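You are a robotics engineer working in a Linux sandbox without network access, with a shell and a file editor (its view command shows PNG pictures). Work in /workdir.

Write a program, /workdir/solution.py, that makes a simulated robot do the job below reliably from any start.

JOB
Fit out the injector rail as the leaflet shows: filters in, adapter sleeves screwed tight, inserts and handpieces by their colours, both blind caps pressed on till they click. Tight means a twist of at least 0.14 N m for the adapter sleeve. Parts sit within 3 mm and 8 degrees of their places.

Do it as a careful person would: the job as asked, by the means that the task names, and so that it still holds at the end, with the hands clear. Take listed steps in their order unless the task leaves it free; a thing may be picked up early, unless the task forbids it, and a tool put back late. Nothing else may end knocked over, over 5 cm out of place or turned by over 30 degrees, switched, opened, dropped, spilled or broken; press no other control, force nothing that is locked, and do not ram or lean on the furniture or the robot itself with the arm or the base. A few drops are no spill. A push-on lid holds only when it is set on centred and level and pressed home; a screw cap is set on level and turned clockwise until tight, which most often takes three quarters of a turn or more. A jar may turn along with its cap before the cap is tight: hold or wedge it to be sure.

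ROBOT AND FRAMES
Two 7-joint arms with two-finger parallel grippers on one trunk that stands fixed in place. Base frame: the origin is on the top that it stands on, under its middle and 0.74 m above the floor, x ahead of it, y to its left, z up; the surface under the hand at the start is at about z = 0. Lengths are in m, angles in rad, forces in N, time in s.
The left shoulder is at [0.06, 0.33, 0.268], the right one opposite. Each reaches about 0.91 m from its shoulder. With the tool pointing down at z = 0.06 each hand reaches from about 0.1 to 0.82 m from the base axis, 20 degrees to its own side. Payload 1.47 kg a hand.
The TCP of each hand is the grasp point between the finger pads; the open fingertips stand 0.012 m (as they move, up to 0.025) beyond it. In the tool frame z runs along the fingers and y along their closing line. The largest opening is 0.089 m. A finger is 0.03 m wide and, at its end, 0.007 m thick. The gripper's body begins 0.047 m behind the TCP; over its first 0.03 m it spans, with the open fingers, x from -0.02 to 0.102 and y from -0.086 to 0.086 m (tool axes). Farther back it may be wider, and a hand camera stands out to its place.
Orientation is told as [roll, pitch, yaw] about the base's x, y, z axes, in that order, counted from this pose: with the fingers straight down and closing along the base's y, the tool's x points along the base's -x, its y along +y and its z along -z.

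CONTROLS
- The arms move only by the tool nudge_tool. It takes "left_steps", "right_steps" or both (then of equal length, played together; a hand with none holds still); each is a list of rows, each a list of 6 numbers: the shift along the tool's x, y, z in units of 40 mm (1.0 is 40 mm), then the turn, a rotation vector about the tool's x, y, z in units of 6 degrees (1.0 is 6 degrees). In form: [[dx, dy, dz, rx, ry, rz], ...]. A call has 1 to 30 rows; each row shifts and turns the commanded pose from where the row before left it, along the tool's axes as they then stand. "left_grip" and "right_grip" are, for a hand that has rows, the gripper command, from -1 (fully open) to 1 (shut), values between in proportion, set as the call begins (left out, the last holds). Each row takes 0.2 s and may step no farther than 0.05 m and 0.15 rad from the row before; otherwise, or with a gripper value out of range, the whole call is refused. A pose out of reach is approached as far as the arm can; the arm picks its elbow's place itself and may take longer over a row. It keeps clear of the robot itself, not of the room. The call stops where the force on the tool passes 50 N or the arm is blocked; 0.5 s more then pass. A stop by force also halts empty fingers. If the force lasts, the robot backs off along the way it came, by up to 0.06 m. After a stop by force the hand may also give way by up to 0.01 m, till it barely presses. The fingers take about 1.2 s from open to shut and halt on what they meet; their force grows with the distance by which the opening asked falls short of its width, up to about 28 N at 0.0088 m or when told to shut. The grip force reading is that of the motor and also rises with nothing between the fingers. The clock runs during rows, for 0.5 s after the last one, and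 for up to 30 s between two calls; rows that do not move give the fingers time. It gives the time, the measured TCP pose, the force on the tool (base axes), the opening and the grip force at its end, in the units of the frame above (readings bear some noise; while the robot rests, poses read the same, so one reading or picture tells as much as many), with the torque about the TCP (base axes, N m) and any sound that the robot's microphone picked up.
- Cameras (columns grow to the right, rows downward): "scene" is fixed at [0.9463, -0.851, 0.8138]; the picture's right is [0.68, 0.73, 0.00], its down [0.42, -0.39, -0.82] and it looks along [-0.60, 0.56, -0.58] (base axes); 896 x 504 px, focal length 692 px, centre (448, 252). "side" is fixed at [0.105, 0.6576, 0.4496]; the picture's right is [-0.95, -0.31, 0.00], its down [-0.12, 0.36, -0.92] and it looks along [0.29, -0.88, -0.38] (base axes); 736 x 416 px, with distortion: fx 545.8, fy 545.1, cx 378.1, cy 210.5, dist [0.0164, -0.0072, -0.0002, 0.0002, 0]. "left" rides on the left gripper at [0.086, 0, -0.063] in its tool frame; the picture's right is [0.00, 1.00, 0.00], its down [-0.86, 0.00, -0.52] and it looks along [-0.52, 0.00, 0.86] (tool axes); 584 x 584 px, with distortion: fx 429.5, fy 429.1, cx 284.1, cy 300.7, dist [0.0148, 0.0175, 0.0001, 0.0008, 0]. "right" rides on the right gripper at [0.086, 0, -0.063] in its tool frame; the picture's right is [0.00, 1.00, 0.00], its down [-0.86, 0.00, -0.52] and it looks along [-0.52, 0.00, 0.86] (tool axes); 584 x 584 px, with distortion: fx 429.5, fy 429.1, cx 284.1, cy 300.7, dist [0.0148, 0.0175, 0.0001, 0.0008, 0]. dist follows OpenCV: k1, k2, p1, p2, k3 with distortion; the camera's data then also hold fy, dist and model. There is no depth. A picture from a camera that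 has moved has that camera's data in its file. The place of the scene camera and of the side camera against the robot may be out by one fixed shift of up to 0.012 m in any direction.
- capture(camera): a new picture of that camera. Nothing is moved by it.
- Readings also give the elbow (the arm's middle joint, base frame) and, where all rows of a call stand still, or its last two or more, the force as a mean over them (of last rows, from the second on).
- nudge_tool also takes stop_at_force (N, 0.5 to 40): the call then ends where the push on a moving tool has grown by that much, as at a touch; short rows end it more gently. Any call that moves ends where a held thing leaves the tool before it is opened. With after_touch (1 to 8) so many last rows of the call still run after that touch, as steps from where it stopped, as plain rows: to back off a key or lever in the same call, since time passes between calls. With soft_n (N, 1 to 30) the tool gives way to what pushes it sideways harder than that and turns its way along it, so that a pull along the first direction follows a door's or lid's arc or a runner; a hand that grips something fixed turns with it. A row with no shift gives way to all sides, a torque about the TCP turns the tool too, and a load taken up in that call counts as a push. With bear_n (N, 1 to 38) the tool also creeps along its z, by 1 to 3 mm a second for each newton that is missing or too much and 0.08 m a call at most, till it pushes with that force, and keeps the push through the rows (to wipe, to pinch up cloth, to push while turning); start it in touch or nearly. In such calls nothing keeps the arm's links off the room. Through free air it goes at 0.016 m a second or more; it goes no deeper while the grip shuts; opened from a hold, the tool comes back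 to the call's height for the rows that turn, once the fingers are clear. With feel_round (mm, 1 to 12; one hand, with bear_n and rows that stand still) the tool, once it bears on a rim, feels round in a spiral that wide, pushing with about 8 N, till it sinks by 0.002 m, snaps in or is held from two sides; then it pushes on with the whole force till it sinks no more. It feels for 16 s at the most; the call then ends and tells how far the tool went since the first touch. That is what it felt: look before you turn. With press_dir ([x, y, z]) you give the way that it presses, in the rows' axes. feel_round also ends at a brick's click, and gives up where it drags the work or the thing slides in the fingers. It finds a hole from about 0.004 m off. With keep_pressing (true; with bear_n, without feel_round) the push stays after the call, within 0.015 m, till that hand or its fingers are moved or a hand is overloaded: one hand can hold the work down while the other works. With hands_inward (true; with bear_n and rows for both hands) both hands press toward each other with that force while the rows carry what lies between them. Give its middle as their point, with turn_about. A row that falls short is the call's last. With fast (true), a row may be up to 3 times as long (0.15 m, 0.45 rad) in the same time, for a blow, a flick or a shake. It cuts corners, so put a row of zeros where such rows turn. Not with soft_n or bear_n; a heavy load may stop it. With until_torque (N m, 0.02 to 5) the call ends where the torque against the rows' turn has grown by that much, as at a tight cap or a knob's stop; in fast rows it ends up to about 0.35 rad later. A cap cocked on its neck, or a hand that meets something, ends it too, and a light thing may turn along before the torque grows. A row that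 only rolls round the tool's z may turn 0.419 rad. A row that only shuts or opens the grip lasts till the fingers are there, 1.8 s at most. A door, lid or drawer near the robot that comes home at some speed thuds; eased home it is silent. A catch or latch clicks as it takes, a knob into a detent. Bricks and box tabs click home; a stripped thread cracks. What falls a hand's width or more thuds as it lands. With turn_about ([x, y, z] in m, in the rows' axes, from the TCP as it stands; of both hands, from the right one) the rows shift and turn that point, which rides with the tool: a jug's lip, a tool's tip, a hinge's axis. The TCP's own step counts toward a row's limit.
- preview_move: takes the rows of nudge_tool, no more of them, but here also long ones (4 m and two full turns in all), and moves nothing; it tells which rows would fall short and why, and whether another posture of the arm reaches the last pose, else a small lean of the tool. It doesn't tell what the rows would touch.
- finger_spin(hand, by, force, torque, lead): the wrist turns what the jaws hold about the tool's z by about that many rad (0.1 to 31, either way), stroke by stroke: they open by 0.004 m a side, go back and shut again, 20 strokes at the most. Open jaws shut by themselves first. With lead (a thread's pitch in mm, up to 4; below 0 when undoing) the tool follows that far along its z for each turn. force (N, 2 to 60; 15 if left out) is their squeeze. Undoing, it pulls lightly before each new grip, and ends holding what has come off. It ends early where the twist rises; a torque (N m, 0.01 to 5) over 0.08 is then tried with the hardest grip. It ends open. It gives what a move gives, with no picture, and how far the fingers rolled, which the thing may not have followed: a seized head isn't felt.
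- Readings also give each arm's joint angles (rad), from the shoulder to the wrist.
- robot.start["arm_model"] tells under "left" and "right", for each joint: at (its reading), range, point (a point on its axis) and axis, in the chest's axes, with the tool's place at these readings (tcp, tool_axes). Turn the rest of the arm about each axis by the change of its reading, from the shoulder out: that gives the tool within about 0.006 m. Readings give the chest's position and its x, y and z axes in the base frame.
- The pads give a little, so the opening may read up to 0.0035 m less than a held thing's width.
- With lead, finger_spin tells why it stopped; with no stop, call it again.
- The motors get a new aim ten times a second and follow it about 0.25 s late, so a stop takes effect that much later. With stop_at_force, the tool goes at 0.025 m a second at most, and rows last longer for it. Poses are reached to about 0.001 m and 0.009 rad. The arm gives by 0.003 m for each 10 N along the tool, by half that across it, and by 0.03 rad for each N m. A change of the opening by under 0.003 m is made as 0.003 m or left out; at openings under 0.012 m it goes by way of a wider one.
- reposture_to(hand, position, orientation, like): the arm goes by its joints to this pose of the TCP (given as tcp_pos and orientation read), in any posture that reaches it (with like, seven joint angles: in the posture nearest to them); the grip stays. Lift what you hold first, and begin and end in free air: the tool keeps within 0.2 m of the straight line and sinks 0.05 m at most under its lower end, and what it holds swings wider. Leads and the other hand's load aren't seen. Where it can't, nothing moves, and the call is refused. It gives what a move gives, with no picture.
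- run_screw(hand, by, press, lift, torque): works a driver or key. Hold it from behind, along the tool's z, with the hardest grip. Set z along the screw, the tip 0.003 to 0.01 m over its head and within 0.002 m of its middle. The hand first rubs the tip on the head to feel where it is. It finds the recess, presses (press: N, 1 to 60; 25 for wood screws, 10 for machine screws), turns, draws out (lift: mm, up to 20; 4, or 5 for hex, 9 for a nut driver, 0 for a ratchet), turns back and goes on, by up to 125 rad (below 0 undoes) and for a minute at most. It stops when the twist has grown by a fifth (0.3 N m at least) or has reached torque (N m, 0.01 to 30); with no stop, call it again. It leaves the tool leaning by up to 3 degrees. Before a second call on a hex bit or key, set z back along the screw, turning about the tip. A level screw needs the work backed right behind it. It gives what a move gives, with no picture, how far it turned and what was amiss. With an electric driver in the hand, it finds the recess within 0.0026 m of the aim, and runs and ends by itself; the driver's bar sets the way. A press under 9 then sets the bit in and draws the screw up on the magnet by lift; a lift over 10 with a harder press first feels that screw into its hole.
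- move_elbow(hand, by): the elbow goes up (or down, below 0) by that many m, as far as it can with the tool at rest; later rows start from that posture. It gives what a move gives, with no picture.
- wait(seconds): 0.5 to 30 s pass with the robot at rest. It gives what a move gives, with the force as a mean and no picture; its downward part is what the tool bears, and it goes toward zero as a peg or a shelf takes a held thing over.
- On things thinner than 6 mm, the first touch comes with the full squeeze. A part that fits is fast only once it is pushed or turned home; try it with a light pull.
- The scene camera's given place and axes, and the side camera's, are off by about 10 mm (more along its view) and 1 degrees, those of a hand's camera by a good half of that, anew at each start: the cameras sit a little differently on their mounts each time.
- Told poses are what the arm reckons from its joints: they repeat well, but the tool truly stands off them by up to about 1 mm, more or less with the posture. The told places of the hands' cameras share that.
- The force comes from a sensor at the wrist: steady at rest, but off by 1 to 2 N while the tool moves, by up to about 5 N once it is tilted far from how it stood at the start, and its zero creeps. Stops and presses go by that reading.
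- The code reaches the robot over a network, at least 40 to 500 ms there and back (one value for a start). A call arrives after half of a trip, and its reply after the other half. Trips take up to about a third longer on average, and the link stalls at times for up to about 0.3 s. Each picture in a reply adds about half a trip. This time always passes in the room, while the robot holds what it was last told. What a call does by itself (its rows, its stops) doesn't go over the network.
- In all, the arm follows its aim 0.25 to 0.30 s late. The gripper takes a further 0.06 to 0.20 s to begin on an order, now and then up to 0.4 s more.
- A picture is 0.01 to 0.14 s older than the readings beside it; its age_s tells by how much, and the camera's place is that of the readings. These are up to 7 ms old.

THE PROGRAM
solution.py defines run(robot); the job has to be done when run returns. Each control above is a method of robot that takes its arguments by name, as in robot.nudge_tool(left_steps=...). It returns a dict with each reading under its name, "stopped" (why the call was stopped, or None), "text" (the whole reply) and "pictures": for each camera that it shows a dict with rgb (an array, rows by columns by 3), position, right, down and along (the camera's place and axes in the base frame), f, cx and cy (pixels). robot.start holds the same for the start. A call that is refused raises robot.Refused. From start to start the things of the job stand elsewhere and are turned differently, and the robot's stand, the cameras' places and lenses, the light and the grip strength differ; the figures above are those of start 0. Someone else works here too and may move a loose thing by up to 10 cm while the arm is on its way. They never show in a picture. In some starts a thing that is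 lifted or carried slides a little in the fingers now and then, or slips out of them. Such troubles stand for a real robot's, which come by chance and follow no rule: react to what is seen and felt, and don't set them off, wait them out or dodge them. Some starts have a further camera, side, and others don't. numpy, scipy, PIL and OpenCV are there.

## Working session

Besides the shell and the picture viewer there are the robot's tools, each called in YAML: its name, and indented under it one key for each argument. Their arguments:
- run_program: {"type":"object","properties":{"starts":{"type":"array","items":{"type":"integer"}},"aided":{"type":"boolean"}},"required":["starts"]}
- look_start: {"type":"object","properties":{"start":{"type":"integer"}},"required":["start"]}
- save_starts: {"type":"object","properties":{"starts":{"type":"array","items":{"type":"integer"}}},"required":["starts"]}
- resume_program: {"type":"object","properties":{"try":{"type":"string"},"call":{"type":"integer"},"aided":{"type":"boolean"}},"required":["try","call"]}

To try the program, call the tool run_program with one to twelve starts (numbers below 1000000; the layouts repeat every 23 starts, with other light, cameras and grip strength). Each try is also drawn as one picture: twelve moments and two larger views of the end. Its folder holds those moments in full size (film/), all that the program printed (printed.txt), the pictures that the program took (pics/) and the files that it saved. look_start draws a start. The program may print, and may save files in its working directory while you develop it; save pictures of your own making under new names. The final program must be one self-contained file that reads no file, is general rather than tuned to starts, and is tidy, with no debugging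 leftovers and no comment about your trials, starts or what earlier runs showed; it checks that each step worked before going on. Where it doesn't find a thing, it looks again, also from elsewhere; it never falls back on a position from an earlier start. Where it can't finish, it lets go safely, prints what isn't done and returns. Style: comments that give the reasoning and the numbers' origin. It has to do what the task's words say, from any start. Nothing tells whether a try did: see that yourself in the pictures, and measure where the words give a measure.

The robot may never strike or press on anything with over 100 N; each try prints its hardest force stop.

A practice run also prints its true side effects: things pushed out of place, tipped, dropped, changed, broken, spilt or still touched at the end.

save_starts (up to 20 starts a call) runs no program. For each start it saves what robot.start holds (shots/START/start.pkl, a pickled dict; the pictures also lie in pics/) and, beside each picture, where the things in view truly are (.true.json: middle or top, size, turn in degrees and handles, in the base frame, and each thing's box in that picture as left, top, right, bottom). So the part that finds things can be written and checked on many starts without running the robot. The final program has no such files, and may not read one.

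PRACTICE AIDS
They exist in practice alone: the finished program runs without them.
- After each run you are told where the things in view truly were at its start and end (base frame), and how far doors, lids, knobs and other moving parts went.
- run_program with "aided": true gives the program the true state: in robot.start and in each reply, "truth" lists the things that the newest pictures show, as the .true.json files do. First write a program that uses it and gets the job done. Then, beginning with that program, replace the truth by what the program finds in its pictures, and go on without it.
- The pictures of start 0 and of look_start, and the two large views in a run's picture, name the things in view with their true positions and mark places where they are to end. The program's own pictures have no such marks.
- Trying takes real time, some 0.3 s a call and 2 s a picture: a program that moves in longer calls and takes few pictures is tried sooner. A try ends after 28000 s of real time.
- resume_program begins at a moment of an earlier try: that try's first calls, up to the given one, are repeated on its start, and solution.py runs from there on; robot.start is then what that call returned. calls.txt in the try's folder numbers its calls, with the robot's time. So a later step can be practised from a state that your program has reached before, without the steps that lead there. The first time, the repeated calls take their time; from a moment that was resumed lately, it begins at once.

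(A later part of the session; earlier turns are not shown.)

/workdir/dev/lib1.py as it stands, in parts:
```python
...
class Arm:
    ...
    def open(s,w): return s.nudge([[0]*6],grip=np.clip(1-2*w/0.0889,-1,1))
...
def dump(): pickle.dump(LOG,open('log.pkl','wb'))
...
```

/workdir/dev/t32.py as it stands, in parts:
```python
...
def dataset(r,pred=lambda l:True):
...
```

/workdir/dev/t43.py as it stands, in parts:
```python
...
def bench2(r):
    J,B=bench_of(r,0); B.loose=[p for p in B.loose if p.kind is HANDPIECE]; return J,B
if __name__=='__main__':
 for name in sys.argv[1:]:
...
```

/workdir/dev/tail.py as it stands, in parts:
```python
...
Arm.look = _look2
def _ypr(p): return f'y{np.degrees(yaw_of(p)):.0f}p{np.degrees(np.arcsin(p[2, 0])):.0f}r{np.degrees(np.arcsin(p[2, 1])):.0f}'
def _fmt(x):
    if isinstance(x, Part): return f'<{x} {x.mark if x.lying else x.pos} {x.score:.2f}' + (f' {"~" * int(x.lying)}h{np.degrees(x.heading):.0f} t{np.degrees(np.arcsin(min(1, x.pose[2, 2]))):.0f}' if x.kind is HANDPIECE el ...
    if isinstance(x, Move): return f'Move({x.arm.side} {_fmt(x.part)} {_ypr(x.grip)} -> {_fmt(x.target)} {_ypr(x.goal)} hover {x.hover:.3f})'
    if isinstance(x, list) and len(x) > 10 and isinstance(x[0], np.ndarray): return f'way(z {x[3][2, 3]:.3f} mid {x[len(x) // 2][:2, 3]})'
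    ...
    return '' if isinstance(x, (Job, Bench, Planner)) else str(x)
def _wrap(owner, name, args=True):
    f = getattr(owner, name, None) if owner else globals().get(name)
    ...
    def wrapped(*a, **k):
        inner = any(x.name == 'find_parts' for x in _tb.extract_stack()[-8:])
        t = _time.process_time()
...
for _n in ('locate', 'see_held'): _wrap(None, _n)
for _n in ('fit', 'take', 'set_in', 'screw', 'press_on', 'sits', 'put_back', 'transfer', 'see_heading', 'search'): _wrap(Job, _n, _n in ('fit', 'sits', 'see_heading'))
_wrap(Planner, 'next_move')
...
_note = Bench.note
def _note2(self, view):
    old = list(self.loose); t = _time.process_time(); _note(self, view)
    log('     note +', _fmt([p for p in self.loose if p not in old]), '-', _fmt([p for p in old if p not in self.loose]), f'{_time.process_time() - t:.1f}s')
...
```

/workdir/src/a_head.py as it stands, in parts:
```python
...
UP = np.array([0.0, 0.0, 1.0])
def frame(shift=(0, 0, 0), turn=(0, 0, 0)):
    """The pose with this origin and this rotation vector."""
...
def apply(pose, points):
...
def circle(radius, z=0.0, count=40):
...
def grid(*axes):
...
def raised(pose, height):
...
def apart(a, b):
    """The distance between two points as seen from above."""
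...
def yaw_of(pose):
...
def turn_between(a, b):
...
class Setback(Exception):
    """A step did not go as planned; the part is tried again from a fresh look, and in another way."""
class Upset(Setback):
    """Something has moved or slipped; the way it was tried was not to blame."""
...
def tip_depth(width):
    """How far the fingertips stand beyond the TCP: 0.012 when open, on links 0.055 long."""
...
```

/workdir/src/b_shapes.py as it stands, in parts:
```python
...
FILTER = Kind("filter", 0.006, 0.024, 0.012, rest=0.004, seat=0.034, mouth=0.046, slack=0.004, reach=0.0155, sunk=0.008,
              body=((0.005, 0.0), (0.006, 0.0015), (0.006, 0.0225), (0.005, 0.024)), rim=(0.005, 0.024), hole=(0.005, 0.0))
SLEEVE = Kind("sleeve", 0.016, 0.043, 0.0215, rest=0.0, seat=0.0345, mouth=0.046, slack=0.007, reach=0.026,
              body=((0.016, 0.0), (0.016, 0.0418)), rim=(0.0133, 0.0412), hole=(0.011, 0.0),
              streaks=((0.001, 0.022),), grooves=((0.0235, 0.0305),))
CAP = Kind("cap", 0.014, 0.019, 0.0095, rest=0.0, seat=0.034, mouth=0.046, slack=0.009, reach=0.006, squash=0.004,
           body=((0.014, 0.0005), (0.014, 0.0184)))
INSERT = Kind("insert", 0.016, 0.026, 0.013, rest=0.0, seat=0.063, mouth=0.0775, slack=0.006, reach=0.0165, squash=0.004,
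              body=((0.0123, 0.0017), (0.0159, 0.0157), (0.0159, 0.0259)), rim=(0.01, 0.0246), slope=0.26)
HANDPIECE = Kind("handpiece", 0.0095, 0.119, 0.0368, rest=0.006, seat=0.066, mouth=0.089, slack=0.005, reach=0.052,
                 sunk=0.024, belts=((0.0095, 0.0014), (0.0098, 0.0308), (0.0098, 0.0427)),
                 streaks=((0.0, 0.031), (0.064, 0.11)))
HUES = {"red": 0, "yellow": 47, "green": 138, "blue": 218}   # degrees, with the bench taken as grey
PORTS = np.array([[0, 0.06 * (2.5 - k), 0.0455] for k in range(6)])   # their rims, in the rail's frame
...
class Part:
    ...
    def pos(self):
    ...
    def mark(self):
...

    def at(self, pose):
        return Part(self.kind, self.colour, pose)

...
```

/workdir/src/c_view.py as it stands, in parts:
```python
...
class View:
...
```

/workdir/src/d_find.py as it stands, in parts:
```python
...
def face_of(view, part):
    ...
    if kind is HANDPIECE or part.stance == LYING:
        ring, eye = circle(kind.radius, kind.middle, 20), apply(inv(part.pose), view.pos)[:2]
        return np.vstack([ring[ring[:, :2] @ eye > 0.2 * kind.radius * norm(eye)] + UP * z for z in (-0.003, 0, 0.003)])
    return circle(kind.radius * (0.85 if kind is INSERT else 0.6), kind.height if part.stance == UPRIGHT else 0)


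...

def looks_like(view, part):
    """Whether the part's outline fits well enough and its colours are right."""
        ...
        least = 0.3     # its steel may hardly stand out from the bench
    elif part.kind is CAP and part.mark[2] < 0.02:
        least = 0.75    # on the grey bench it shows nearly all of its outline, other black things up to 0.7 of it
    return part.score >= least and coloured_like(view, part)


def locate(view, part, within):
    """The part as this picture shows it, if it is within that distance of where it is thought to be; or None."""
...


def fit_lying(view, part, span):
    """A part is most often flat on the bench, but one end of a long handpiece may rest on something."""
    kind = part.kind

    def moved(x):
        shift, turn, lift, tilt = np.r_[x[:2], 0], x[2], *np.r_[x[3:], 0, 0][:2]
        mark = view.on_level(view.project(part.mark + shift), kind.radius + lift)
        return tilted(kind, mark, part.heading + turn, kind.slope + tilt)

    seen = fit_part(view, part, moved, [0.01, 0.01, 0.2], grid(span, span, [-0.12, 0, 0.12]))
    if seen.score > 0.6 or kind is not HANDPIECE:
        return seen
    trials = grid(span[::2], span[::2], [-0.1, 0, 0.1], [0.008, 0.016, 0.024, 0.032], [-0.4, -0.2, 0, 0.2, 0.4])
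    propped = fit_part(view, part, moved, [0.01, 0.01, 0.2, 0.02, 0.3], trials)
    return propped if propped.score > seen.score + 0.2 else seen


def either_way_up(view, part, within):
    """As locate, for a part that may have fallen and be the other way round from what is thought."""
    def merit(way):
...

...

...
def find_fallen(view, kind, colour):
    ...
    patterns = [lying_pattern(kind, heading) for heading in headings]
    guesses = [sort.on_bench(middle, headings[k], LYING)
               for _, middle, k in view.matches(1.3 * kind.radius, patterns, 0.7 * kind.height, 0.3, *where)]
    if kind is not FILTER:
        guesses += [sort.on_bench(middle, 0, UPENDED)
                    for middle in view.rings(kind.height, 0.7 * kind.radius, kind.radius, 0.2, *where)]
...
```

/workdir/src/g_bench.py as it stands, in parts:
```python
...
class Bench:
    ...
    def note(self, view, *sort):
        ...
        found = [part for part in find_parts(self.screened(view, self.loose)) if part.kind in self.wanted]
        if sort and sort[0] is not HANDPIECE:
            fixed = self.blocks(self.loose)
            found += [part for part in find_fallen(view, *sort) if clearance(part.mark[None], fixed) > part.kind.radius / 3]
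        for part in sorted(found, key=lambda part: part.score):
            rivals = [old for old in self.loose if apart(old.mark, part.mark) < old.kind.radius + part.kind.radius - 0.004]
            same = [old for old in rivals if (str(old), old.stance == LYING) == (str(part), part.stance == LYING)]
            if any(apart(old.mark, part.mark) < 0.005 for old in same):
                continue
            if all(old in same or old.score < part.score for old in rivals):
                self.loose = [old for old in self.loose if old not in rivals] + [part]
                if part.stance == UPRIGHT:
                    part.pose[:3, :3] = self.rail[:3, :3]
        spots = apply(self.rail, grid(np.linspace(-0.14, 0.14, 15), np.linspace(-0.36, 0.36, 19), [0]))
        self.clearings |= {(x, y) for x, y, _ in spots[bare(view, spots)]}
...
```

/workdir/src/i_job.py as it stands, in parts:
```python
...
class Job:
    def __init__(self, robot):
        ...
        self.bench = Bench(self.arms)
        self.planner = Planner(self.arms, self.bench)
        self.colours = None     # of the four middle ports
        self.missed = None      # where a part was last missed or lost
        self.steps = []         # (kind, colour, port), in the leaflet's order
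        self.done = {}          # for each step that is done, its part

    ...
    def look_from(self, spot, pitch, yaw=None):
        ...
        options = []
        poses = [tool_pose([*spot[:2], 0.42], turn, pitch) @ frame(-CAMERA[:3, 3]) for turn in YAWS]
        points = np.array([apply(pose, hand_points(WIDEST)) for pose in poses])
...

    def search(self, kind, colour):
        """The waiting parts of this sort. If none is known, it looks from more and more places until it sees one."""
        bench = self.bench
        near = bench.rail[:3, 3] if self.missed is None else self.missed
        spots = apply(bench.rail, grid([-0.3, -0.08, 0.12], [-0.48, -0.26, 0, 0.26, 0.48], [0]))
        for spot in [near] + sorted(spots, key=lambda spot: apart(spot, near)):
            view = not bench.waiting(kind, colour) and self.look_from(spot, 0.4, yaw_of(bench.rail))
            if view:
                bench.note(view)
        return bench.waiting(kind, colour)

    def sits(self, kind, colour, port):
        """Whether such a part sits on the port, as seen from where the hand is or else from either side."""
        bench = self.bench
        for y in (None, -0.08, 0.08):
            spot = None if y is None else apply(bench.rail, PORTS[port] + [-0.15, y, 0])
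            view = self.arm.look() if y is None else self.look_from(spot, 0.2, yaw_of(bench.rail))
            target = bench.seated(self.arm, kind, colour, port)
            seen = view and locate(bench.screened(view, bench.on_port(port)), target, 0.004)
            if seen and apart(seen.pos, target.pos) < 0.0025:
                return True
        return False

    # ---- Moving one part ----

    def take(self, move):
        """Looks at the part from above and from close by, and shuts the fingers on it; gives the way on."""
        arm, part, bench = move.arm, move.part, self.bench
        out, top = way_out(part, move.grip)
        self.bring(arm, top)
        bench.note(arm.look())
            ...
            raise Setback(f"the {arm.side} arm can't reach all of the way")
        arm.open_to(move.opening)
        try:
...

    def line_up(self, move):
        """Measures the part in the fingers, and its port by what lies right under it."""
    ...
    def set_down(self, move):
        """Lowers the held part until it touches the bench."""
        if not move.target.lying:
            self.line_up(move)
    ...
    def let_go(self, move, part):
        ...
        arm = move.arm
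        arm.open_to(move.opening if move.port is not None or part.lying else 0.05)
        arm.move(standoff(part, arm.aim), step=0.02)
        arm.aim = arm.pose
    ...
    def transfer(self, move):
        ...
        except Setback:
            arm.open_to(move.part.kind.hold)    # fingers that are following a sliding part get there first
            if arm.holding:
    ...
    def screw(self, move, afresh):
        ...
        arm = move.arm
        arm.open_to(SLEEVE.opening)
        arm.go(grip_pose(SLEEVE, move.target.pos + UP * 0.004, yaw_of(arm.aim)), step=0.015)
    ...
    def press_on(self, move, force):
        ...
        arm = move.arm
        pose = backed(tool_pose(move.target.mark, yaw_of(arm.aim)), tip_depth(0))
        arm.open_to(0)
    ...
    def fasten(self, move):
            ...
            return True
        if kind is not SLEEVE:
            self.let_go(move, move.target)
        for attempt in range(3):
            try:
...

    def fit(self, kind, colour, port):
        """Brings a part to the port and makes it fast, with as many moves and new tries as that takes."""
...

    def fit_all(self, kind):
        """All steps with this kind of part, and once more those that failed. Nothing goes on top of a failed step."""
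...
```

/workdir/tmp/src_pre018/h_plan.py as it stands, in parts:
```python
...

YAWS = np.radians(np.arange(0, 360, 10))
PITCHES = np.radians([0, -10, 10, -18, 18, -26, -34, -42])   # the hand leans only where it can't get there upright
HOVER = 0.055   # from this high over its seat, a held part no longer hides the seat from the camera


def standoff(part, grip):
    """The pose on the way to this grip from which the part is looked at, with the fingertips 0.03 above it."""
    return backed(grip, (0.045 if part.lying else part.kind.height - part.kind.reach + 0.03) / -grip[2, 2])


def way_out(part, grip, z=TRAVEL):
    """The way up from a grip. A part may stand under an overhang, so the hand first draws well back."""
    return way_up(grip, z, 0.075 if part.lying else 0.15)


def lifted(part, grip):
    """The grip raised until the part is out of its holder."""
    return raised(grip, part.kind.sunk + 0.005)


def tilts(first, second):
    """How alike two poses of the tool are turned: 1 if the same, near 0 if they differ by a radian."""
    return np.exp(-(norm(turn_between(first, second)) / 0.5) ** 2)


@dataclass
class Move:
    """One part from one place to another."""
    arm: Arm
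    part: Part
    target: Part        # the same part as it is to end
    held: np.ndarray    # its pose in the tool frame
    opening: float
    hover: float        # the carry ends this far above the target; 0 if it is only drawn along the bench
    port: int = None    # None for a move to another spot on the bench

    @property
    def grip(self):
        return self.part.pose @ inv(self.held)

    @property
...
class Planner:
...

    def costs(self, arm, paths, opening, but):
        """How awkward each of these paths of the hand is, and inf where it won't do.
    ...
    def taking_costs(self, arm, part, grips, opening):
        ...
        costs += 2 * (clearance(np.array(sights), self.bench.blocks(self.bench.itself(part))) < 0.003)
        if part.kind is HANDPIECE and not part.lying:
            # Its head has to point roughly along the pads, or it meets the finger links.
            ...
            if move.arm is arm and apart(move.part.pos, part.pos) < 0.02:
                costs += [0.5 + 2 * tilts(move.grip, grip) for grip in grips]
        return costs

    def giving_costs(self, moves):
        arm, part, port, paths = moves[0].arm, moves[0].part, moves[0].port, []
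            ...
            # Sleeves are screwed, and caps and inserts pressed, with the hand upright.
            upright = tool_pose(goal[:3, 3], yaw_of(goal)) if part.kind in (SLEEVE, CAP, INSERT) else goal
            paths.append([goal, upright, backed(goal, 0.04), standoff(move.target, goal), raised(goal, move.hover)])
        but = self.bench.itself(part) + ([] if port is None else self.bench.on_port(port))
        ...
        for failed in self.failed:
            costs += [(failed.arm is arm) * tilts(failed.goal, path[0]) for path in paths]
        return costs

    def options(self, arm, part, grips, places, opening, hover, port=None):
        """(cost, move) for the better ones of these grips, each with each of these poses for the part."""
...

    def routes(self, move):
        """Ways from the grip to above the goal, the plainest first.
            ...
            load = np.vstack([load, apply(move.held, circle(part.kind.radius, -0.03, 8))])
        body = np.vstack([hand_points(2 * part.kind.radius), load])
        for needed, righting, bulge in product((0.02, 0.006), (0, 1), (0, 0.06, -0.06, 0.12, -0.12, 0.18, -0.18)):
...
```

View /workdir/tmp/m0.png

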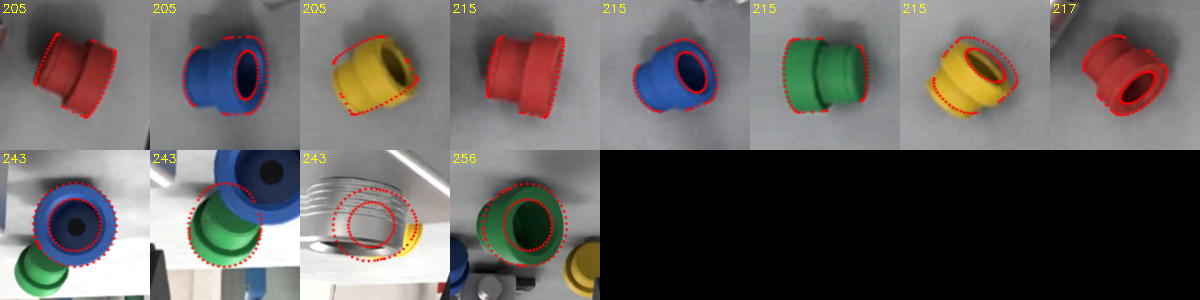

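```bash
cd /workdir && cat > tmp/ed.py <<'E'
def sub(path, old, new):
    path='/workdir/src/'+path; s=open(path).read(); assert s.count(old)==1, (path, s.count(old), old[:70]); open(path,'w').write(s.replace(old,new))
def between(path, a, b, new):
    path='/workdir/src/'+path; s=open(path).read(); i=s.index(a); j=s.index(b,i) if b else len(s); open(path,'w').write(s[:i]+new+s[j:])
E
cd tmp && python3 - <<'E'
from ed import *
p='d_find.py'
sub(p,'''        ring, eye = circle(kind.radius, kind.middle, 20), apply(inv(part.pose), view.pos)[:2]
        return np.vstack([ring[ring[:, :2] @ eye > 0.2 * kind.radius * norm(eye)] + UP * z for z in (-0.003, 0, 0.003)])
''','''        band = np.vstack([circle(min(kind.radius, 0.01), kind.middle + z, 20) for z in (-0.003, 0, 0.003)])
        return band[band[:, :2] @ apply(inv(part.pose), view.pos)[:2] > 0]
''')
between(p,'    guesses = [sort.on_bench(middle, headings[k]','    if kind is not FILTER:\n        guesses','''    # The pattern tells the heading of a long part; a squat one looks much the same across as along.
    guesses = [sort.on_bench(middle, heading, LYING)
               for _, middle, k in view.matches(1.3 * kind.radius, patterns, 0.7 * kind.height, 0.3, *where)
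               for heading in (headings[k:k + 1] if kind.height > 2 * kind.radius else headings)]
''')
p='g_bench.py'
between(p,'        if sort and sort[0]','        spots = apply(self.rail','''        if sort and sort[0] is not HANDPIECE:
            solid = self.robot + self.holders + self.rail_blocks()
            found += [part for part in find_fallen(view, *sort) if clearance(part.mark[None], solid) > part.kind.radius / 3]
        for part in found:
            rivals = [old for old in self.loose if part.overlaps(old)]
            same = [old for old in rivals if (str(old), old.stance == LYING) == (str(part), part.stance == LYING)]
            if any(apart(old.mark, part.mark) < 0.005 for old in same):
                continue
            if all(other in same or other.score <= part.score for other in rivals + found if part.overlaps(other)):
                self.loose = [old for old in self.loose if old not in rivals] + [part]
                if part.stance == UPRIGHT:
                    part.pose[:3, :3] = self.rail[:3, :3]
''')
sub('b_shapes.py','''    def at(self, pose):
''','''    def overlaps(self, other):
        return apart(self.mark, other.mark) < self.kind.radius + other.kind.radius - 0.004

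    def at(self, pose):
''')
p='h_plan.py'
between(p,'YAWS = ','    def costs(','''YAWS = np.radians(np.arange(0, 360, 10))
PITCHES = np.radians([0, -10, 10, -18, 18, -26, -34, -42])
LEAN_COST = 8   # for each rad: an upright hand holds best, so it leans only where it can't get there otherwise
AIR = 0.007     # between a part and each of the open fingers
HOVER = 0.055   # from this high over its seat, a held part no longer hides the seat from the camera


def standoff(part, grip):
    """The pose on the way to this grip from which the part is looked at, with the fingertips above it."""
    return backed(grip, (0.045 if part.stance == LYING else part.kind.height - part.kind.reach + 0.03) / -grip[2, 2])


def way_out(part, grip, z=TRAVEL):
    """The way up from a grip. A part may stand under an overhang, so the hand first draws well back."""
    return way_up(grip, z, 0.075 if part.stance == LYING else 0.15)


def lifted(part, grip):
    """The grip raised until the part is out of its holder."""
    return raised(grip, part.kind.sunk + 0.005)


def likeness(first, second):
    """How alike two poses of the tool are turned: 1 if the same, near 0 if they differ by a radian."""
    return np.exp(-(norm(turn_between(first, second)) / 0.5) ** 2)


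def least(options):
    return min((cost for cost, _ in options), default=np.inf)


@dataclass
class Move:
    """One part from one place to another."""
    arm: Arm
    part: Part
    target: Part        # the same part as it is to end
    held: np.ndarray    # its pose in the tool frame
    width: float        # its size between the pads
    air: float = AIR
    hover: float = HOVER    # the carry ends this far above the target; 0 if it is only drawn along the bench
    port: int = None    # None for a move to another spot on the bench

    @property
    def grip(self):
        return self.part.pose @ inv(self.held)

    @property
    def goal(self):
        return self.target.pose @ inv(self.held)

    @property
    def opening(self):
        return self.width + 2 * self.air

    @property
    def hold(self):
        return self.width - self.part.kind.squash if self.part.kind.squash else 0.0


class Planner:
    """Plans the moves for one step. It weighs options as (cost, move); a cost under 4 is an easy move."""

    def __init__(self, arms, bench, port):
        self.arms, self.bench, self.port = arms, bench, port
        self.busy = None    # the arm that is at work; changing to the other one takes time
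        self.failed = []    # moves that did not work
        self.detours = 0    # how many moves have only led to another spot on the bench

''')
sub(p,'''        if part.kind is HANDPIECE and not part.lying:''','''        if part.kind is HANDPIECE and part.stance == UPRIGHT:''')
sub(p,'2 * tilts(move.grip, grip)','2 * likeness(move.grip, grip)')
sub(p,'tilts(failed.goal, path[0])','likeness(failed.goal, path[0])')
sub(p,'''            upright = tool_pose(goal[:3, 3], yaw_of(goal)) if part.kind in (SLEEVE, CAP, INSERT) else goal
''','''            upright = tool_pose(goal[:3, 3], yaw_of(goal)) if port is not None and not part.kind.sunk else goal
''')
between(p,'    def options(','    def routes(','''    def options(self, arm, part, grips, extra, targets, width, air=AIR, **how):
        """The better ones of these grips, which cost so much extra, each with each of the targets (part: its cost)."""
        taking = self.taking_costs(arm, part, grips, width + 2 * air) + extra + 0.25 * (arm is not self.busy)
        pairs = [(taking[k] + cost, Move(arm, part, target, inv(grips[k]) @ part.pose, width, air, **how))
                 for k in np.argsort(taking)[:max(3, 36 // (len(targets) or 1))] if np.isfinite(taking[k])
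                 for target, cost in targets.items()]
        giving = self.giving_costs([move for _, move in pairs]) if pairs else []
        return [(first + second + 0.1 * norm(turn_between(move.grip, move.goal)), move)
                for (first, move), second in zip(pairs, giving) if np.isfinite(second)]

    def fitting(self, parts, turns):
        """Moves that bring one of these upright parts to the port, turned by one of these angles against the rail."""
        options = []
        for pitch, arm, part in product(PITCHES, self.arms, parts):
            kind, extra = part.kind, LEAN_COST * abs(pitch)
            if extra <= least(options):
                seat = self.bench.seated(arm, kind, part.colour, self.port).pose
                options += self.options(arm, part, [grip_pose(kind, part.pos, part.heading + yaw, pitch) for yaw in YAWS],
                                        extra, {part.at(seat @ frame(turn=UP * turn)): 0 for turn in turns},
                                        2 * kind.radius, hover=kind.mouth - kind.seat + HOVER, port=self.port)
        return options

    def room(self, part, poses):
        """How much space the part has round it in each of these poses."""
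        points = np.array([apply(pose, part_points(part.kind)) for pose in poses])
        return clearance(points, self.bench.blocks(self.bench.itself(part)))

    def places(self, part, stance):
        """The part in that stance in a few roomy clearings, each with what it would cost to take it from there."""
        clearings = sorted(self.bench.clearings)
        if not clearings:
            return {}
        spots, poses = [], np.array([frame([x, y, 0]) for x, y in clearings])
        for pose in poses[np.argsort(0.1 * norm(poses[:, :3, 3] - part.mark, axis=1) - self.room(part, poses))]:
            if all(apart(pose[:3, 3], spot) > 0.07 for spot in spots):
                spots.append(pose[:3, 3])
        places = [part.on_bench(spot, yaw, stance) for spot in spots[:8] for yaw in YAWS[::4]]
        grips = [[corner_grip(place, pitch) for pitch in CORNER_PITCHES[[0, -1]]] if stance == LYING else
                 [grip_pose(part.kind, place.pos, place.heading + turn) for turn in (0, np.pi)] for place in places]
        paths = [[grip, *way_out(place, grip, 0.25)] for place, pair in zip(places, grips) for grip in pair]
        costs = np.hstack([self.costs(arm, paths, 2 * (part.kind.radius + AIR), self.bench.itself(part)).reshape(-1, 2)
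                           for arm in self.arms])
        # One good grip is needed there, and more of them leave more choice.
        costs = costs.min(1) + 0.5 * np.isinf(costs).sum(1)
        roomy = self.room(part, [place.pose for place in places]) > 0.025
        return {place: cost for place, cost, fits in zip(places, costs, roomy) if fits and np.isfinite(cost)}

    def turning(self, part):
        """Moves that stand a lying part on its end, or lay an upended one on its side.

        A hand that came from above would end level, with its body in the bench. So it takes the part leaning
        one way, and sets it down leaning the other way.
        """
        width = 2 * part.kind.radius
        if part.kind is HANDPIECE and (self.room(part, [part.pose])[0] < 0.002 or part.mark[2] > width / 2 + 0.002):
            return []   # it may be propped on something, at an angle that isn't known well enough
        if part.stance == UPENDED:
            # It is round, so it may be taken to face the way in which a hand leans best.
            ways = [part.on_bench(part.mark, yaw, UPENDED) for yaw in YAWS]
            grips = [corner_grip(way, CORNER_PITCHES[0]) for way in ways]
            costs = np.min([self.taking_costs(arm, part, grips, width + 2 * AIR) for arm in self.arms], axis=0)
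            part.pose = ways[costs.argmin()].pose
        grips, places = [corner_grip(part, pitch) for pitch in CORNER_PITCHES], self.places(part, part.stance + 1)
        return sum((self.options(arm, part, grips, 0, places, width) for arm in self.arms), [])

    def shifting(self, part):
        """Moves that bring a part as it is to a clearing, where it can be taken in a better way."""
        kind, places = part.kind, self.places(part, part.stance)
        if part.stance == UPRIGHT:
            yaws, pitches = grid(part.heading + YAWS, PITCHES).T
            ways = [([grip_pose(kind, part.pos, *angles) for angles in zip(yaws, pitches)],
                     LEAN_COST * abs(pitches), 2 * kind.radius)]
        else:
            # What has rolled against something lies along it, and has its ends free.
            sizes = [(0, 2 * kind.radius)] + [(np.pi / 2, kind.height)] * (kind is not HANDPIECE)
            turns, asides, pitches = grid([0, np.pi], [0, 0.008, -0.008, 0.013, -0.013, 0.0165, -0.0165],
                                          np.radians([0, -20, 20, 35])).T
            ways = [([lying_grip(part, *way, 0, width, width + 2 * AIR) for way in zip(turns + across, asides, pitches)],
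                     50 * abs(asides) + 3 * abs(pitches), width) for across, width in sizes]
        return sum((self.options(arm, part, grips, extra + 2 * (1 + self.detours), places, width)
                    for arm, (grips, extra, width) in product(self.arms, ways)), [])

    def drawing_out(self, part):
        """Moves that nip a lying part where it is too close to something, and draw it away along the bench."""
        shifts, width, air = np.vstack([circle(0.03, count=12), circle(0.05, count=12)]), 2 * part.kind.radius, 0.0025
        room = np.array([self.room(part, [frame(share * shift) @ part.pose for share in (0, 0.1, 0.3, 0.6, 1)])
                         for shift in shifts])
        freed = (room.min(1) > room[:, 0] - 0.001) & (room[:, -1] > room[:, 0] + 0.005)
        places = [part.at(frame(shifts[k]) @ part.pose) for k in np.argsort(-room[:, -1]) if freed[k]][:2]
        grips = [lying_grip(part, turn, aside, 0, roll, width, width + 2 * air)
                 for turn, aside, roll in grid([0, np.pi], [0, 0.02, -0.02], np.radians([0, -18, 18, -33, 33]))]
        return sum((self.options(arm, part, grips, 6, dict.fromkeys(places, 0), width, air, hover=0.0)
                    for arm in self.arms), [])

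    def next_move(self, parts, busy):
        """The best move towards getting one of these parts onto the port, or None."""
        self.busy, upright = busy, [part for part in parts if part.stance == UPRIGHT]
        # A handpiece is to face as on the leaflet; the other parts are round.
        facing = any(part.kind is HANDPIECE for part in upright)
        options = self.fitting(upright, [0] if facing else YAWS[::2])
        for moves, stances, easy in ((self.turning, (UPENDED, LYING), 4), (self.shifting, (LYING, UPRIGHT), 4),
                                     (self.drawing_out, (LYING,), 8)):
            for part in parts:
                if part.stance in stances and least(options) > easy:
                    options += moves(part)
        if facing and least(options) > 14:
            options = self.fitting(upright, YAWS[::2]) or options
        return min(options, key=lambda option: option[0])[1] if options else None

''')
sub(p,'LEAN_COST = 8 ','CORNER_PITCHES = np.radians([52, 58, 47, -35])  # at either end of a quarter turn the camera still clears the bench\nLEAN_COST = 8 ')
sub(p,'hand_points(2 * part.kind.radius), load','hand_points(move.width), load')

p='i_job.py'
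sub(p,'''        self.planner = Planner(self.arms, self.bench)
''','''        self.planner = None
''')
sub(p,'''        self.missed = None      # where a part was last missed or lost
''','''        self.missed = None      # where a part was last missed or lost
        self.doubted = []       # where a part seemed to be, and a close look did not show it
''')
sub(p,'''        poses = [tool_pose([*spot[:2], 0.42]''','''        poses = [tool_pose([*spot[:2], 0.42]''')
between(p,'    def search(','    # ---- Moving one part','''    def search(self, kind, colour):
        """The waiting parts of this sort. While fewer are known than needed, it looks from more and more places."""
        bench = self.bench
        needed = (sum(step[:2] == (kind, colour) for step in self.steps)
                  - sum((part.kind, part.colour) == (kind, colour) for part in bench.fitted))
        near = bench.rail[:3, 3] if self.missed is None else self.missed
        spots = apply(bench.rail, grid([-0.3, -0.08, 0.12], [-0.48, -0.26, 0, 0.26, 0.48], [0]))
        for spot in [near] + sorted(spots, key=lambda spot: apart(spot, near)):
            if sum(all(apart(part.mark, place) > 0.015 for place in self.doubted)
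                   for part in bench.waiting(kind, colour)) >= needed:
                break
            bench.fallen.add(kind)
            view = self.look_from(spot, 0.4, yaw_of(bench.rail))
            if view:
                bench.note(view, kind, colour)
        return bench.waiting(kind, colour)

    def sits(self, kind, colour, port, proud=0.0):
        """Whether such a part sits on the port or so much above, as seen from where the hand is or from either side."""
        bench = self.bench
        for y in (None, -0.08, 0.08):
            spot = None if y is None else apply(bench.rail, PORTS[port] + [-0.15, y, 0])
            view = self.arm.look() if y is None else self.look_from(spot, 0.2, yaw_of(bench.rail))
            target = bench.seated(self.arm, kind, colour, port)
            seen = view and locate(bench.screened(view, bench.on_port(port)), target.at(raised(target.pose, proud)), 0.004)
            if seen and apart(seen.pos, target.pos) < 0.0025 + proud / 2:
                return True
        return False

''')
between(p,'    def take(','    def line_up(','''    def look_closely(self, move):
        """Corrects the move by a close picture of its part."""
        part, bench = move.part, self.bench
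        view = bench.screened(move.arm.look(), bench.itself(part))
        # From afar, a fallen sleeve is known to 0.012 and other parts to 0.005.
        seen = either_way_up(view, part, 0.014) if part.kind in bench.fallen else locate(view, part, 0.008)
        bench.loose.remove(part)
        if seen is None:
            self.missed = part.mark
            self.doubted.append(part.mark)
            raise Setback("it is not where it was")
        move.part = seen
        bench.loose.append(seen)
        if norm(turn_between(part.pose, seen.pose)) > 0.7 or not self.planner.can_take(move):
            raise Upset("it does not lie as it seemed to from afar")

    def take(self, move):
        """Looks at the part from above and from close by, and shuts the fingers on it; gives the way on."""
        arm, kind, bench = move.arm, move.part.kind, self.bench
        out, top = way_out(move.part, move.grip)
        self.bring(arm, top)
        bench.note(arm.look())
        if move.part not in bench.loose or not self.planner.can_take(move):
            raise Upset("things have been moved")
        way = next((way for way in islice(self.planner.routes(move), 6) if arm.can([out, move.grip, *way, move.goal])), None)
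        if way is None:
            raise Setback(f"the {arm.side} arm can't reach all of the way")
        arm.open_to(move.opening)
        before = standoff(move.part, move.grip)
        try:
            arm.go(out, before)
            self.look_closely(move)
        except Setback:
            arm.move(out)
            raise
        try:
            if arm.feel(backed(move.grip, 0.02), move.grip) and norm((arm.pose - move.grip)[:3, 3]) > 0.003:
                raise Setback("the fingers met something on the way down")
            move.held = inv(arm.pose) @ move.part.pose
            move.held[1, 3] -= apply(move.held, UP * kind.middle)[1]    # the pads centre it
            arm.open_to(move.hold)
            # The pads give by up to 3.5 mm, the handpieces taper, and rubber gives by more than is asked at times.
            if not (arm.holding and -0.006 - kind.squash < arm.width - move.width < 0.002):
                raise Setback("the fingers did not close on it")
        except Setback:
            arm.open_to(move.opening)
            arm.move(backed(move.grip, 0.02), before, out)
            raise
        bench.loose.remove(move.part)
        return [lifted(move.part, arm.aim)] + way[1:]

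''')
sub(p,'if not move.target.lying:','if move.target.stance == UPRIGHT:')
sub(p,'''        arm.open_to(move.opening if move.port is not None or part.lying else 0.05)
''','''        # A slim part that stands free topples at a touch, so the fingers leave it more air.
        arm.open_to(max(move.opening, 0.05 * (part.stance == UPRIGHT and part.pos[2] < 0.002 and bool(part.kind.sunk))))
''')
sub(p,'arm.open_to(move.part.kind.hold)    #','arm.open_to(move.hold)    #')
sub(p,'arm.open_to(SLEEVE.opening)','arm.open_to(move.opening)')
sub(p,'pose = backed(tool_pose(move.target.mark, yaw_of(arm.aim)), tip_depth(0))','pose = backed(tool_pose(move.target.pos + UP * move.part.kind.height, yaw_of(arm.aim)), tip_depth(0))')
sub(p,'''        if kind is not SLEEVE:
            self.let_go(move, move.target)
        for attempt''','''        if kind is not SLEEVE and move.arm.holding:
            self.let_go(move, move.target)
        for attempt''')
between(p,'    def fit(self','    def fit_all(','''    def fell_into_place(self, move):
        """Whether a part that has left the fingers is on its port all the same; if so, the hand comes back over it."""
        kind = move.part.kind
        if move.port is None or not self.sits(kind, move.part.colour, move.port, kind.slack / 2 * (not kind.sunk)):
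            return False
        out, top = way_out(move.target, move.goal)
        self.bring(move.arm, top)
        move.arm.open_to(move.opening)
        move.arm.go(out, standoff(move.target, move.goal))
        return True

    def attempt(self, move):
        """Carries out the move. Gives whether its part went home, or None if it has not come onto the port."""
        try:
            self.transfer(move)
        except Loss as loss:
            print(f"{move.part}: {loss}")
            self.bench.fallen.add(move.part.kind)
            if not self.fell_into_place(move):
                return None
            return bool(move.part.kind.sunk) or self.fasten(move)    # filters and handpieces fit loosely
        if move.port is not None:
            return self.fasten(move)
        self.let_go(move, move.target)
        self.bench.loose.append(move.target)
        self.planner.detours += move.target.stance == move.part.stance
        return None

    def fit(self, kind, colour, port):
        """Brings a part to the port and makes it fast, with as many moves and new tries as that takes."""
        bench, move = self.bench, None
        self.planner, self.doubted = Planner(self.arms, bench, port), []
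        bench.wanted = {step[0] for step in self.steps if step not in self.done}
        for _ in range(20):
            parts = self.search(kind, colour)
            for part in parts:
                shifted = move and part is move.target and move.part.stance == UPRIGHT
                if kind is HANDPIECE and part.stance == UPRIGHT and part.pos[2] < 0.002 and not shifted:
                    self.see_heading(part)
            move = self.planner.next_move(parts, self.arm)
            if move is None:
                if not parts or self.doubted:
                    return
                self.doubted = [part.mark for part in parts]    # what can't be taken may be a look-alike
                continue
            try:
                home = self.attempt(move)
            except Setback as setback:
                print(f"{move.part}: {setback}")
                self.planner.failed += [move] * (not isinstance(setback, Upset))
                continue
            if home is not None and self.sits(kind, colour, port):
                bench.fitted.append(bench.seated(self.arm, kind, colour, port))
                if home:
                    self.done[kind, colour, port] = bench.fitted[-1]
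                return

''')
sub('h_plan.py','''    def giving_costs(''','''    def can_take(self, move):
        return np.isfinite(self.taking_costs(move.arm, move.part, [move.grip], move.opening)[0])

    def giving_costs(''')
E
cd /workdir; grep -n "\.lying\|lying_pose\|\.opening\b" src/*.py dev/tail.py | grep -v "move\.opening\|moves\[0\]" | cut -c1-150; cd dev; python3 t43.py sleeve cap > /tmp/g.txt & python3 t43.py insert | cut -c1-260; wait;  cut -c1-200 /tmp/g.txt | grep "FP\|cap"
```

```text
dev/tail.py:38:    if isinstance(x, Part): return f'<{x} {x.mark if x.lying else x.pos} {x.score:.2f}' + (f' {"~" * int(x.lying)}h{np.degrees(x.headin
insert [0.233, -0.409, 0.015] 75 L-108/5/0.5+L-92/7/0.5+L-20/1/0.8+L-20/1/0.8 L-16/1/0.6+L-128/3/0.5+L-121/4/0.6+L-106/6/0.6+L-99/7/0.5+L-37/3/0.5+L-18/1/1.0+L-18/1/0.9
insert [0.245, -0.361, 0.013] 0 L-150/1/0.5+L105/11/0.5+L119/11/0.5+L131/10/0.5+L148/9/0.5+U0/1/0.9 L51/11/0.6+L60/11/0.6+L-106/7/0.5+L150/1/0.5+L159/2/0.5+U0/0/0.9
insert [0.202, -0.433, 0.015] 75 
insert [0.235, -0.445, 0.013] 0 
FP 8 210:L[0.27 0.38]0.57 210:L[0.27 0.38]0.57 210:L[0.27 0.38]0.48 220:L[0.26 0.38]0.48 220:L[0.26 0.38]0.52 220:L[0.27 0.38]0.45 220:L[0.27 0.38]0.46 220:L[0.27 0.38]0.50 4.2s
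insert [0.335, -0.138, 0.015] 75 L37/1/0.5+L47/0/0.6+L48/0/0.6+L-65/2/0.5+L-64/2/0.5+L-34/2/0.5 L46/1/0.9+L48/1/1.0+L49/1/0.9+L55/2/0.7+L145/1/0.5+L146/1/0.5 L47/1/1.0+L48/1/1.0+L48/1/1.0+I-0/2/0.6 L46/1/0.5+L49/1/0.7+L133/4/0.5+L157/2/0.5
insert [0.296, -0.37, 0.015] 75 L1/2/0.5+L-169/4/0.5+L50/4/0.6+L78/1/1.0+L80/1/1.0+L81/0/1.0+L95/1/0.6+L-63/6/0.5+L131/1/0.5+L-31/4/0.6+L173/5/0.5 L-6/5/0.6+L33/1/0.5+L80/0/1.0+L81/0/1.0+L82/1/1.0+L82/1/1.0+L120/1/0.5+L130/0/0.5+L-17/4/0.6+L168/4/0.6+I-0/3/0.5
insert [0.263, -0.442, 0.015] 75 L-125/3/0.7+L-109/2/0.6+L-9/1/0.6+L-124/3/0.8+L-119/2/0.9+L-117/2/0.9+L-35/2/0.5+L-31/2/0.6+L154/2/0.6
insert [0.208, -0.381, 0.016] 89 L12/3/0.5+L-162/4/0.5+L-92/4/0.5+L-74/4/0.6+L117/4/0.5 L-153/4/0.5+L-142/6/0.5+L58/2/0.5+L79/2/0.5+L93/1/0.5+L102/2/0.5+L-72/2/0.5+L-44/1/0.5+L147/3/0.5+L174/3/0.5
FP 6 220:L[0.26 0.38]0.55 220:L[0.26 0.38]0.57 220:L[0.27 0.38]0.48 220:L[0.27 0.38]0.46 220:L[0.27 0.38]0.50 220:L[0.26 0.38]0.55 5.1s
FP 6 205:L[ 0.35 -0.22]0.43 205:L[ 0.23 -0.29]0.40 205:L[0.24 0.01]0.32 210:L[ 0.23 -0.03]0.32 210:L[0.24 0.39]0.31 220:L[0.43 0.01]0.31 1.3s
FP 3 205:L[ 0.24 -0.06]0.32 210:L[ 0.23 -0.03]0.33 278:U[ 0.35 -0.03]0.32 1.2s
cap [0.35, -0.262, 0.01] 180 U0/8/1.0 U0/8/1.0
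cap [0.425, -0.06, 0.014] 90 L-145/2/0.8+L38/2/1.0+L39/2/1.0+L41/1/1.0 MISS278 L38/1/1.0+L39/1/1.0+L40/1/1.0
FP 0  2.9s
cap [0.349, -0.022, 0.01] 180 I-0/2/1.0 L126/3/0.9+L135/3/0.9+L143/3/0.8+I-0/0/1.0 I-0/1/1.0 I-0/1/1.0 I-0/0/1.0 I-0/1/1.0 L75/1/0.8+L87/2/0.8+I-0/2/1.0+U0/3/0.8
cap [0.427, -0.281, 0.01] 180 MISS215s MISS278s
FP 0  4.5s
```

```bash
cd /workdir/tmp && python3 - <<'E'
from ed import *
p='d_find.py'
between(p,'def fit_lying(','def either_way_up(','''def fit_lying(view, part, span):
    """A part most often lies flat, but a handpiece may be propped on something and an insert rest on its flange."""
    kind = part.kind

    def moved(x):
        shift, turn, tilt, lift = np.r_[x[:2], 0], x[2], *np.r_[x[3:], 0, 0][:2]
        mark = view.on_level(view.project(part.mark + shift), kind.radius + lift)
        return tilted(kind, mark, part.heading + turn, kind.slope + tilt)

    seen = other = fit_part(view, part, moved, [0.01, 0.01, 0.2], grid(span, span, [-0.12, 0, 0.12]))
    if seen.score < 0.6 and kind is HANDPIECE:
        trials = grid(span[::2], span[::2], [-0.1, 0, 0.1], [-0.4, -0.2, 0, 0.2, 0.4], [0.008, 0.016, 0.024, 0.032])
        other = fit_part(view, part, moved, [0.01, 0.01, 0.2, 0.3, 0.02], trials)
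    elif seen.score < 0.7 and kind is INSERT:
        other = fit_part(view, part, moved, [0.01, 0.01, 0.2, 0.3], grid(span, span, [-0.12, 0, 0.12], [-kind.slope]))
    return other if other.score > seen.score + 0.2 else seen


''')
sub(p,'''    elif part.kind is CAP and part.mark[2] < 0.02:
        least = 0.75    # on the grey bench it shows nearly all of its outline, other black things up to 0.7 of it
''','''    elif part.kind is CAP and part.mark[2] < 0.02:
        least = 0.75    # on the grey bench it shows nearly all of its outline, other black things up to 0.7 of it
    elif part.kind is INSERT and part.stance != UPRIGHT:
        least = 0.6     # an outline that is turned wrongly fits up to that
''')
s=open('/workdir/src/d_find.py').read()
a=s.index('def looks_like('); b=s.index('def locate(')
open('/workdir/src/d_find.py','w').write(s[:a]+s[a:b].replace('least','needed')+s[b:])
sub('h_plan.py','def least(options)','def lowest_cost(options)')
s=open('/workdir/src/h_plan.py').read(); open('/workdir/src/h_plan.py','w').write(s.replace('least(options)','lowest_cost(options)'))
sub('i_job.py','''        bench.wanted = {step[0] for step in self.steps if step not in self.done}
''','''        bench.wanted = {step[0] for step in self.steps if step not in self.done}
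        bench.loose = [part for part in bench.loose if part.kind in bench.wanted]   # the rest are stale entries
''')
E
cd ../dev && python3 - <<'E'
s=open('tail.py').read()
a=s.index("    if isinstance(x, Part):"); b=s.index("    if isinstance(x, Move)")
s=s[:a]+"""    if isinstance(x, Part): return f'<{x} {x.pos if x.stance == 1 else x.mark} {x.score:.2f}' + (f' {" ~^"[1 - x.stance]}h{np.degrees(x.heading):.0f} t{np.degrees(np.arcsin(np.clip(x.pose[2, 2], -1, 1))):.0f}' if x.kind is HANDPIECE or x.stance != 1 else '') + '>'
"""+s[b:]
s=s.replace("hover {x.hover:.3f})","w {x.width:.3f} hover {x.hover:.3f})")
s=s.replace("any(x.name == 'find_parts' for x in _tb.extract_stack()[-8:])","any(x.name in ('find_parts', 'find_fallen') for x in _tb.extract_stack()[-10:])")
s=s.replace("def _note2(self, view):","def _note2(self, view, *sort):").replace("_note(self, view)","_note(self, view, *sort)")
s=s.replace("'see_heading', 'search'):","'see_heading', 'search', 'fell_into_place'):")
open('tail.py','w').write(s)
E
cat > t48.py <<'E'
from t43 import *
src=open('/workdir/dev/tail.py').read(); exec(src[src.index('def _ypr'):src.index('def _wrap')])
def simulate(J,B,part,port):
    P=Planner(J.arms,B,port); arm=None
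    for _ in range(5):
        t=time.time(); m=P.next_move([part],arm)
        if m is None: print('   NONE',_fmt(part)); break
        way=next(P.routes(m),None); arm=m.arm
        print('  ',_fmt(m),'' if way else 'NO ROUTE',f'{time.time()-t:.0f}s',flush=True)
        B.loose.remove(part)
        if m.port is not None: return
        P.detours+=m.target.stance==part.stance; part=m.target; B.loose.append(part)
if __name__=='__main__':
    r=sys.argv[1]; V,T=dataset(r,lambda l:l['hand'][2,3]>0.25 and l['n']<=223); J,B=bench2(r)
    into,half,ro=B.boards[0]; B.boards=[(frame([-0.002,0,0])@into,half,ro)]
    for v in V:
        B.note(v)
        for sort in [(FILTER,''),(SLEEVE,''),(CAP,'')]+[(INSERT,c) for c in HUES]:
            F=B.note(v,*sort)
    pickle.dump(([(p.kind.name,p.colour,p.pose,p.score) for p in B.loose],B.clearings),open(f'/workdir/tmp/scene_{r}.pkl','wb'))
    print(r,len(B.clearings),'clearings')
    for p in B.loose: 
        if p.kind is not HANDPIECE: print(_fmt(p))
E
python3 t48.py 017_start101 > /tmp/a.txt 2>&1 & python3 t48.py 017_start107 > /tmp/b.txt 2>&1; wait; cat /tmp/a.txt /tmp/b.txt
```

```text
017_start101 72 clearings
<cap [ 0.3551 -0.2678  0.    ] 1.00>
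<blue insert [ 0.2441 -0.3611  0.    ] 0.89>
<sleeve [ 0.2347 -0.2892  0.016 ] 0.40 ~h88 t0>
<red insert [ 0.2317 -0.409   0.016 ] 0.85 ~h-20 t15>
<sleeve [ 0.2357 -0.0763  0.016 ] 0.39 ~h90 t0>
<sleeve [0.2355 0.0241 0.016 ] 0.60 ~h92 t0>
<filter [0.3284 0.1644 0.006 ] 0.56 ~h102 t0>
<filter [0.3738 0.3963 0.006 ] 0.47 ~h91 t0>
<sleeve [ 0.2276 -0.0252  0.016 ] 0.32 ~h85 t0>
<sleeve [0.2405 0.3921 0.016 ] 0.31 ~h90 t0>
<yellow insert [ 0.2341 -0.4467  0.    ] 0.86>
<filter [ 0.4186 -0.179   0.006 ] 0.56 ~h158 t0>
<green insert [ 0.2016 -0.4337  0.016 ] 0.69 ~h-89 t15>
<cap [ 0.4235 -0.0595  0.014 ] 1.00 ~h38 t0>
<sleeve [0.4418 0.0562 0.016 ] 0.68 ~h88 t0>
<sleeve [ 0.374  -0.2244  0.016 ] 0.63 ~h-94 t0>
<filter [0.3472 0.4057 0.006 ] 0.55 ~h89 t0>
<sleeve [0.3056 0.0336 0.016 ] 0.70 ~h-96 t0>
<sleeve [0.4094 0.0122 0.016 ] 0.41 ~h-83 t0>
017_start107 61 clearings
<cap [ 0.3506 -0.0206  0.    ] 1.00>
<sleeve [ 0.312  -0.1846  0.016 ] 0.35 ~h149 t0>
<red insert [ 0.3352 -0.1382  0.016 ] 0.65 ~h47 t15>
<yellow insert [ 0.2087 -0.3805  0.016 ] 0.97 ~h99 t-3>
<blue insert [ 0.2956 -0.3695  0.016 ] 1.00 ~h78 t15>
<sleeve [0.2415 0.0708 0.    ] 0.48>
<cap [0.0385 0.02   0.    ] 0.84>
<cap [ 0.0386 -0.0209  0.    ] 0.84>
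<sleeve [ 0.238  -0.0553  0.016 ] 0.49 ~h-90 t0>
<sleeve [ 0.2377 -0.1003  0.016 ] 0.41 ~h90 t0>
<sleeve [ 0.2297 -0.0254  0.016 ] 0.33 ~h89 t0>
<cap [ 0.2582 -0.326   0.    ] 0.75>
<green insert [ 0.2642 -0.4411  0.016 ] 0.75 ~h-115 t15>
<filter [ 0.4518 -0.0515  0.006 ] 0.75 ~h82 t0>
<sleeve [ 0.4349 -0.0931  0.0215] 0.72 ^h-0 t-90>
<filter [0.2681 0.0817 0.006 ] 0.46 ~h88 t0>
<filter [0.4314 0.0686 0.006 ] 0.83 ~h130 t0>
<filter [0.3512 0.0398 0.006 ] 0.59 ~h136 t0>
<sleeve [0.1996 0.1492 0.016 ] 0.33 ~h-116 t0>
<blue insert [0.2633 0.3922 0.016 ] 0.71 ~h180 t11>
<cap [ 0.425  -0.2846  0.0095] 0.76 ^h-0 t-90>
```

```bash
cd /workdir/dev && python3 pics.py 2 560 017_start101:220 017_start107:220
```

```text
(no output)
```

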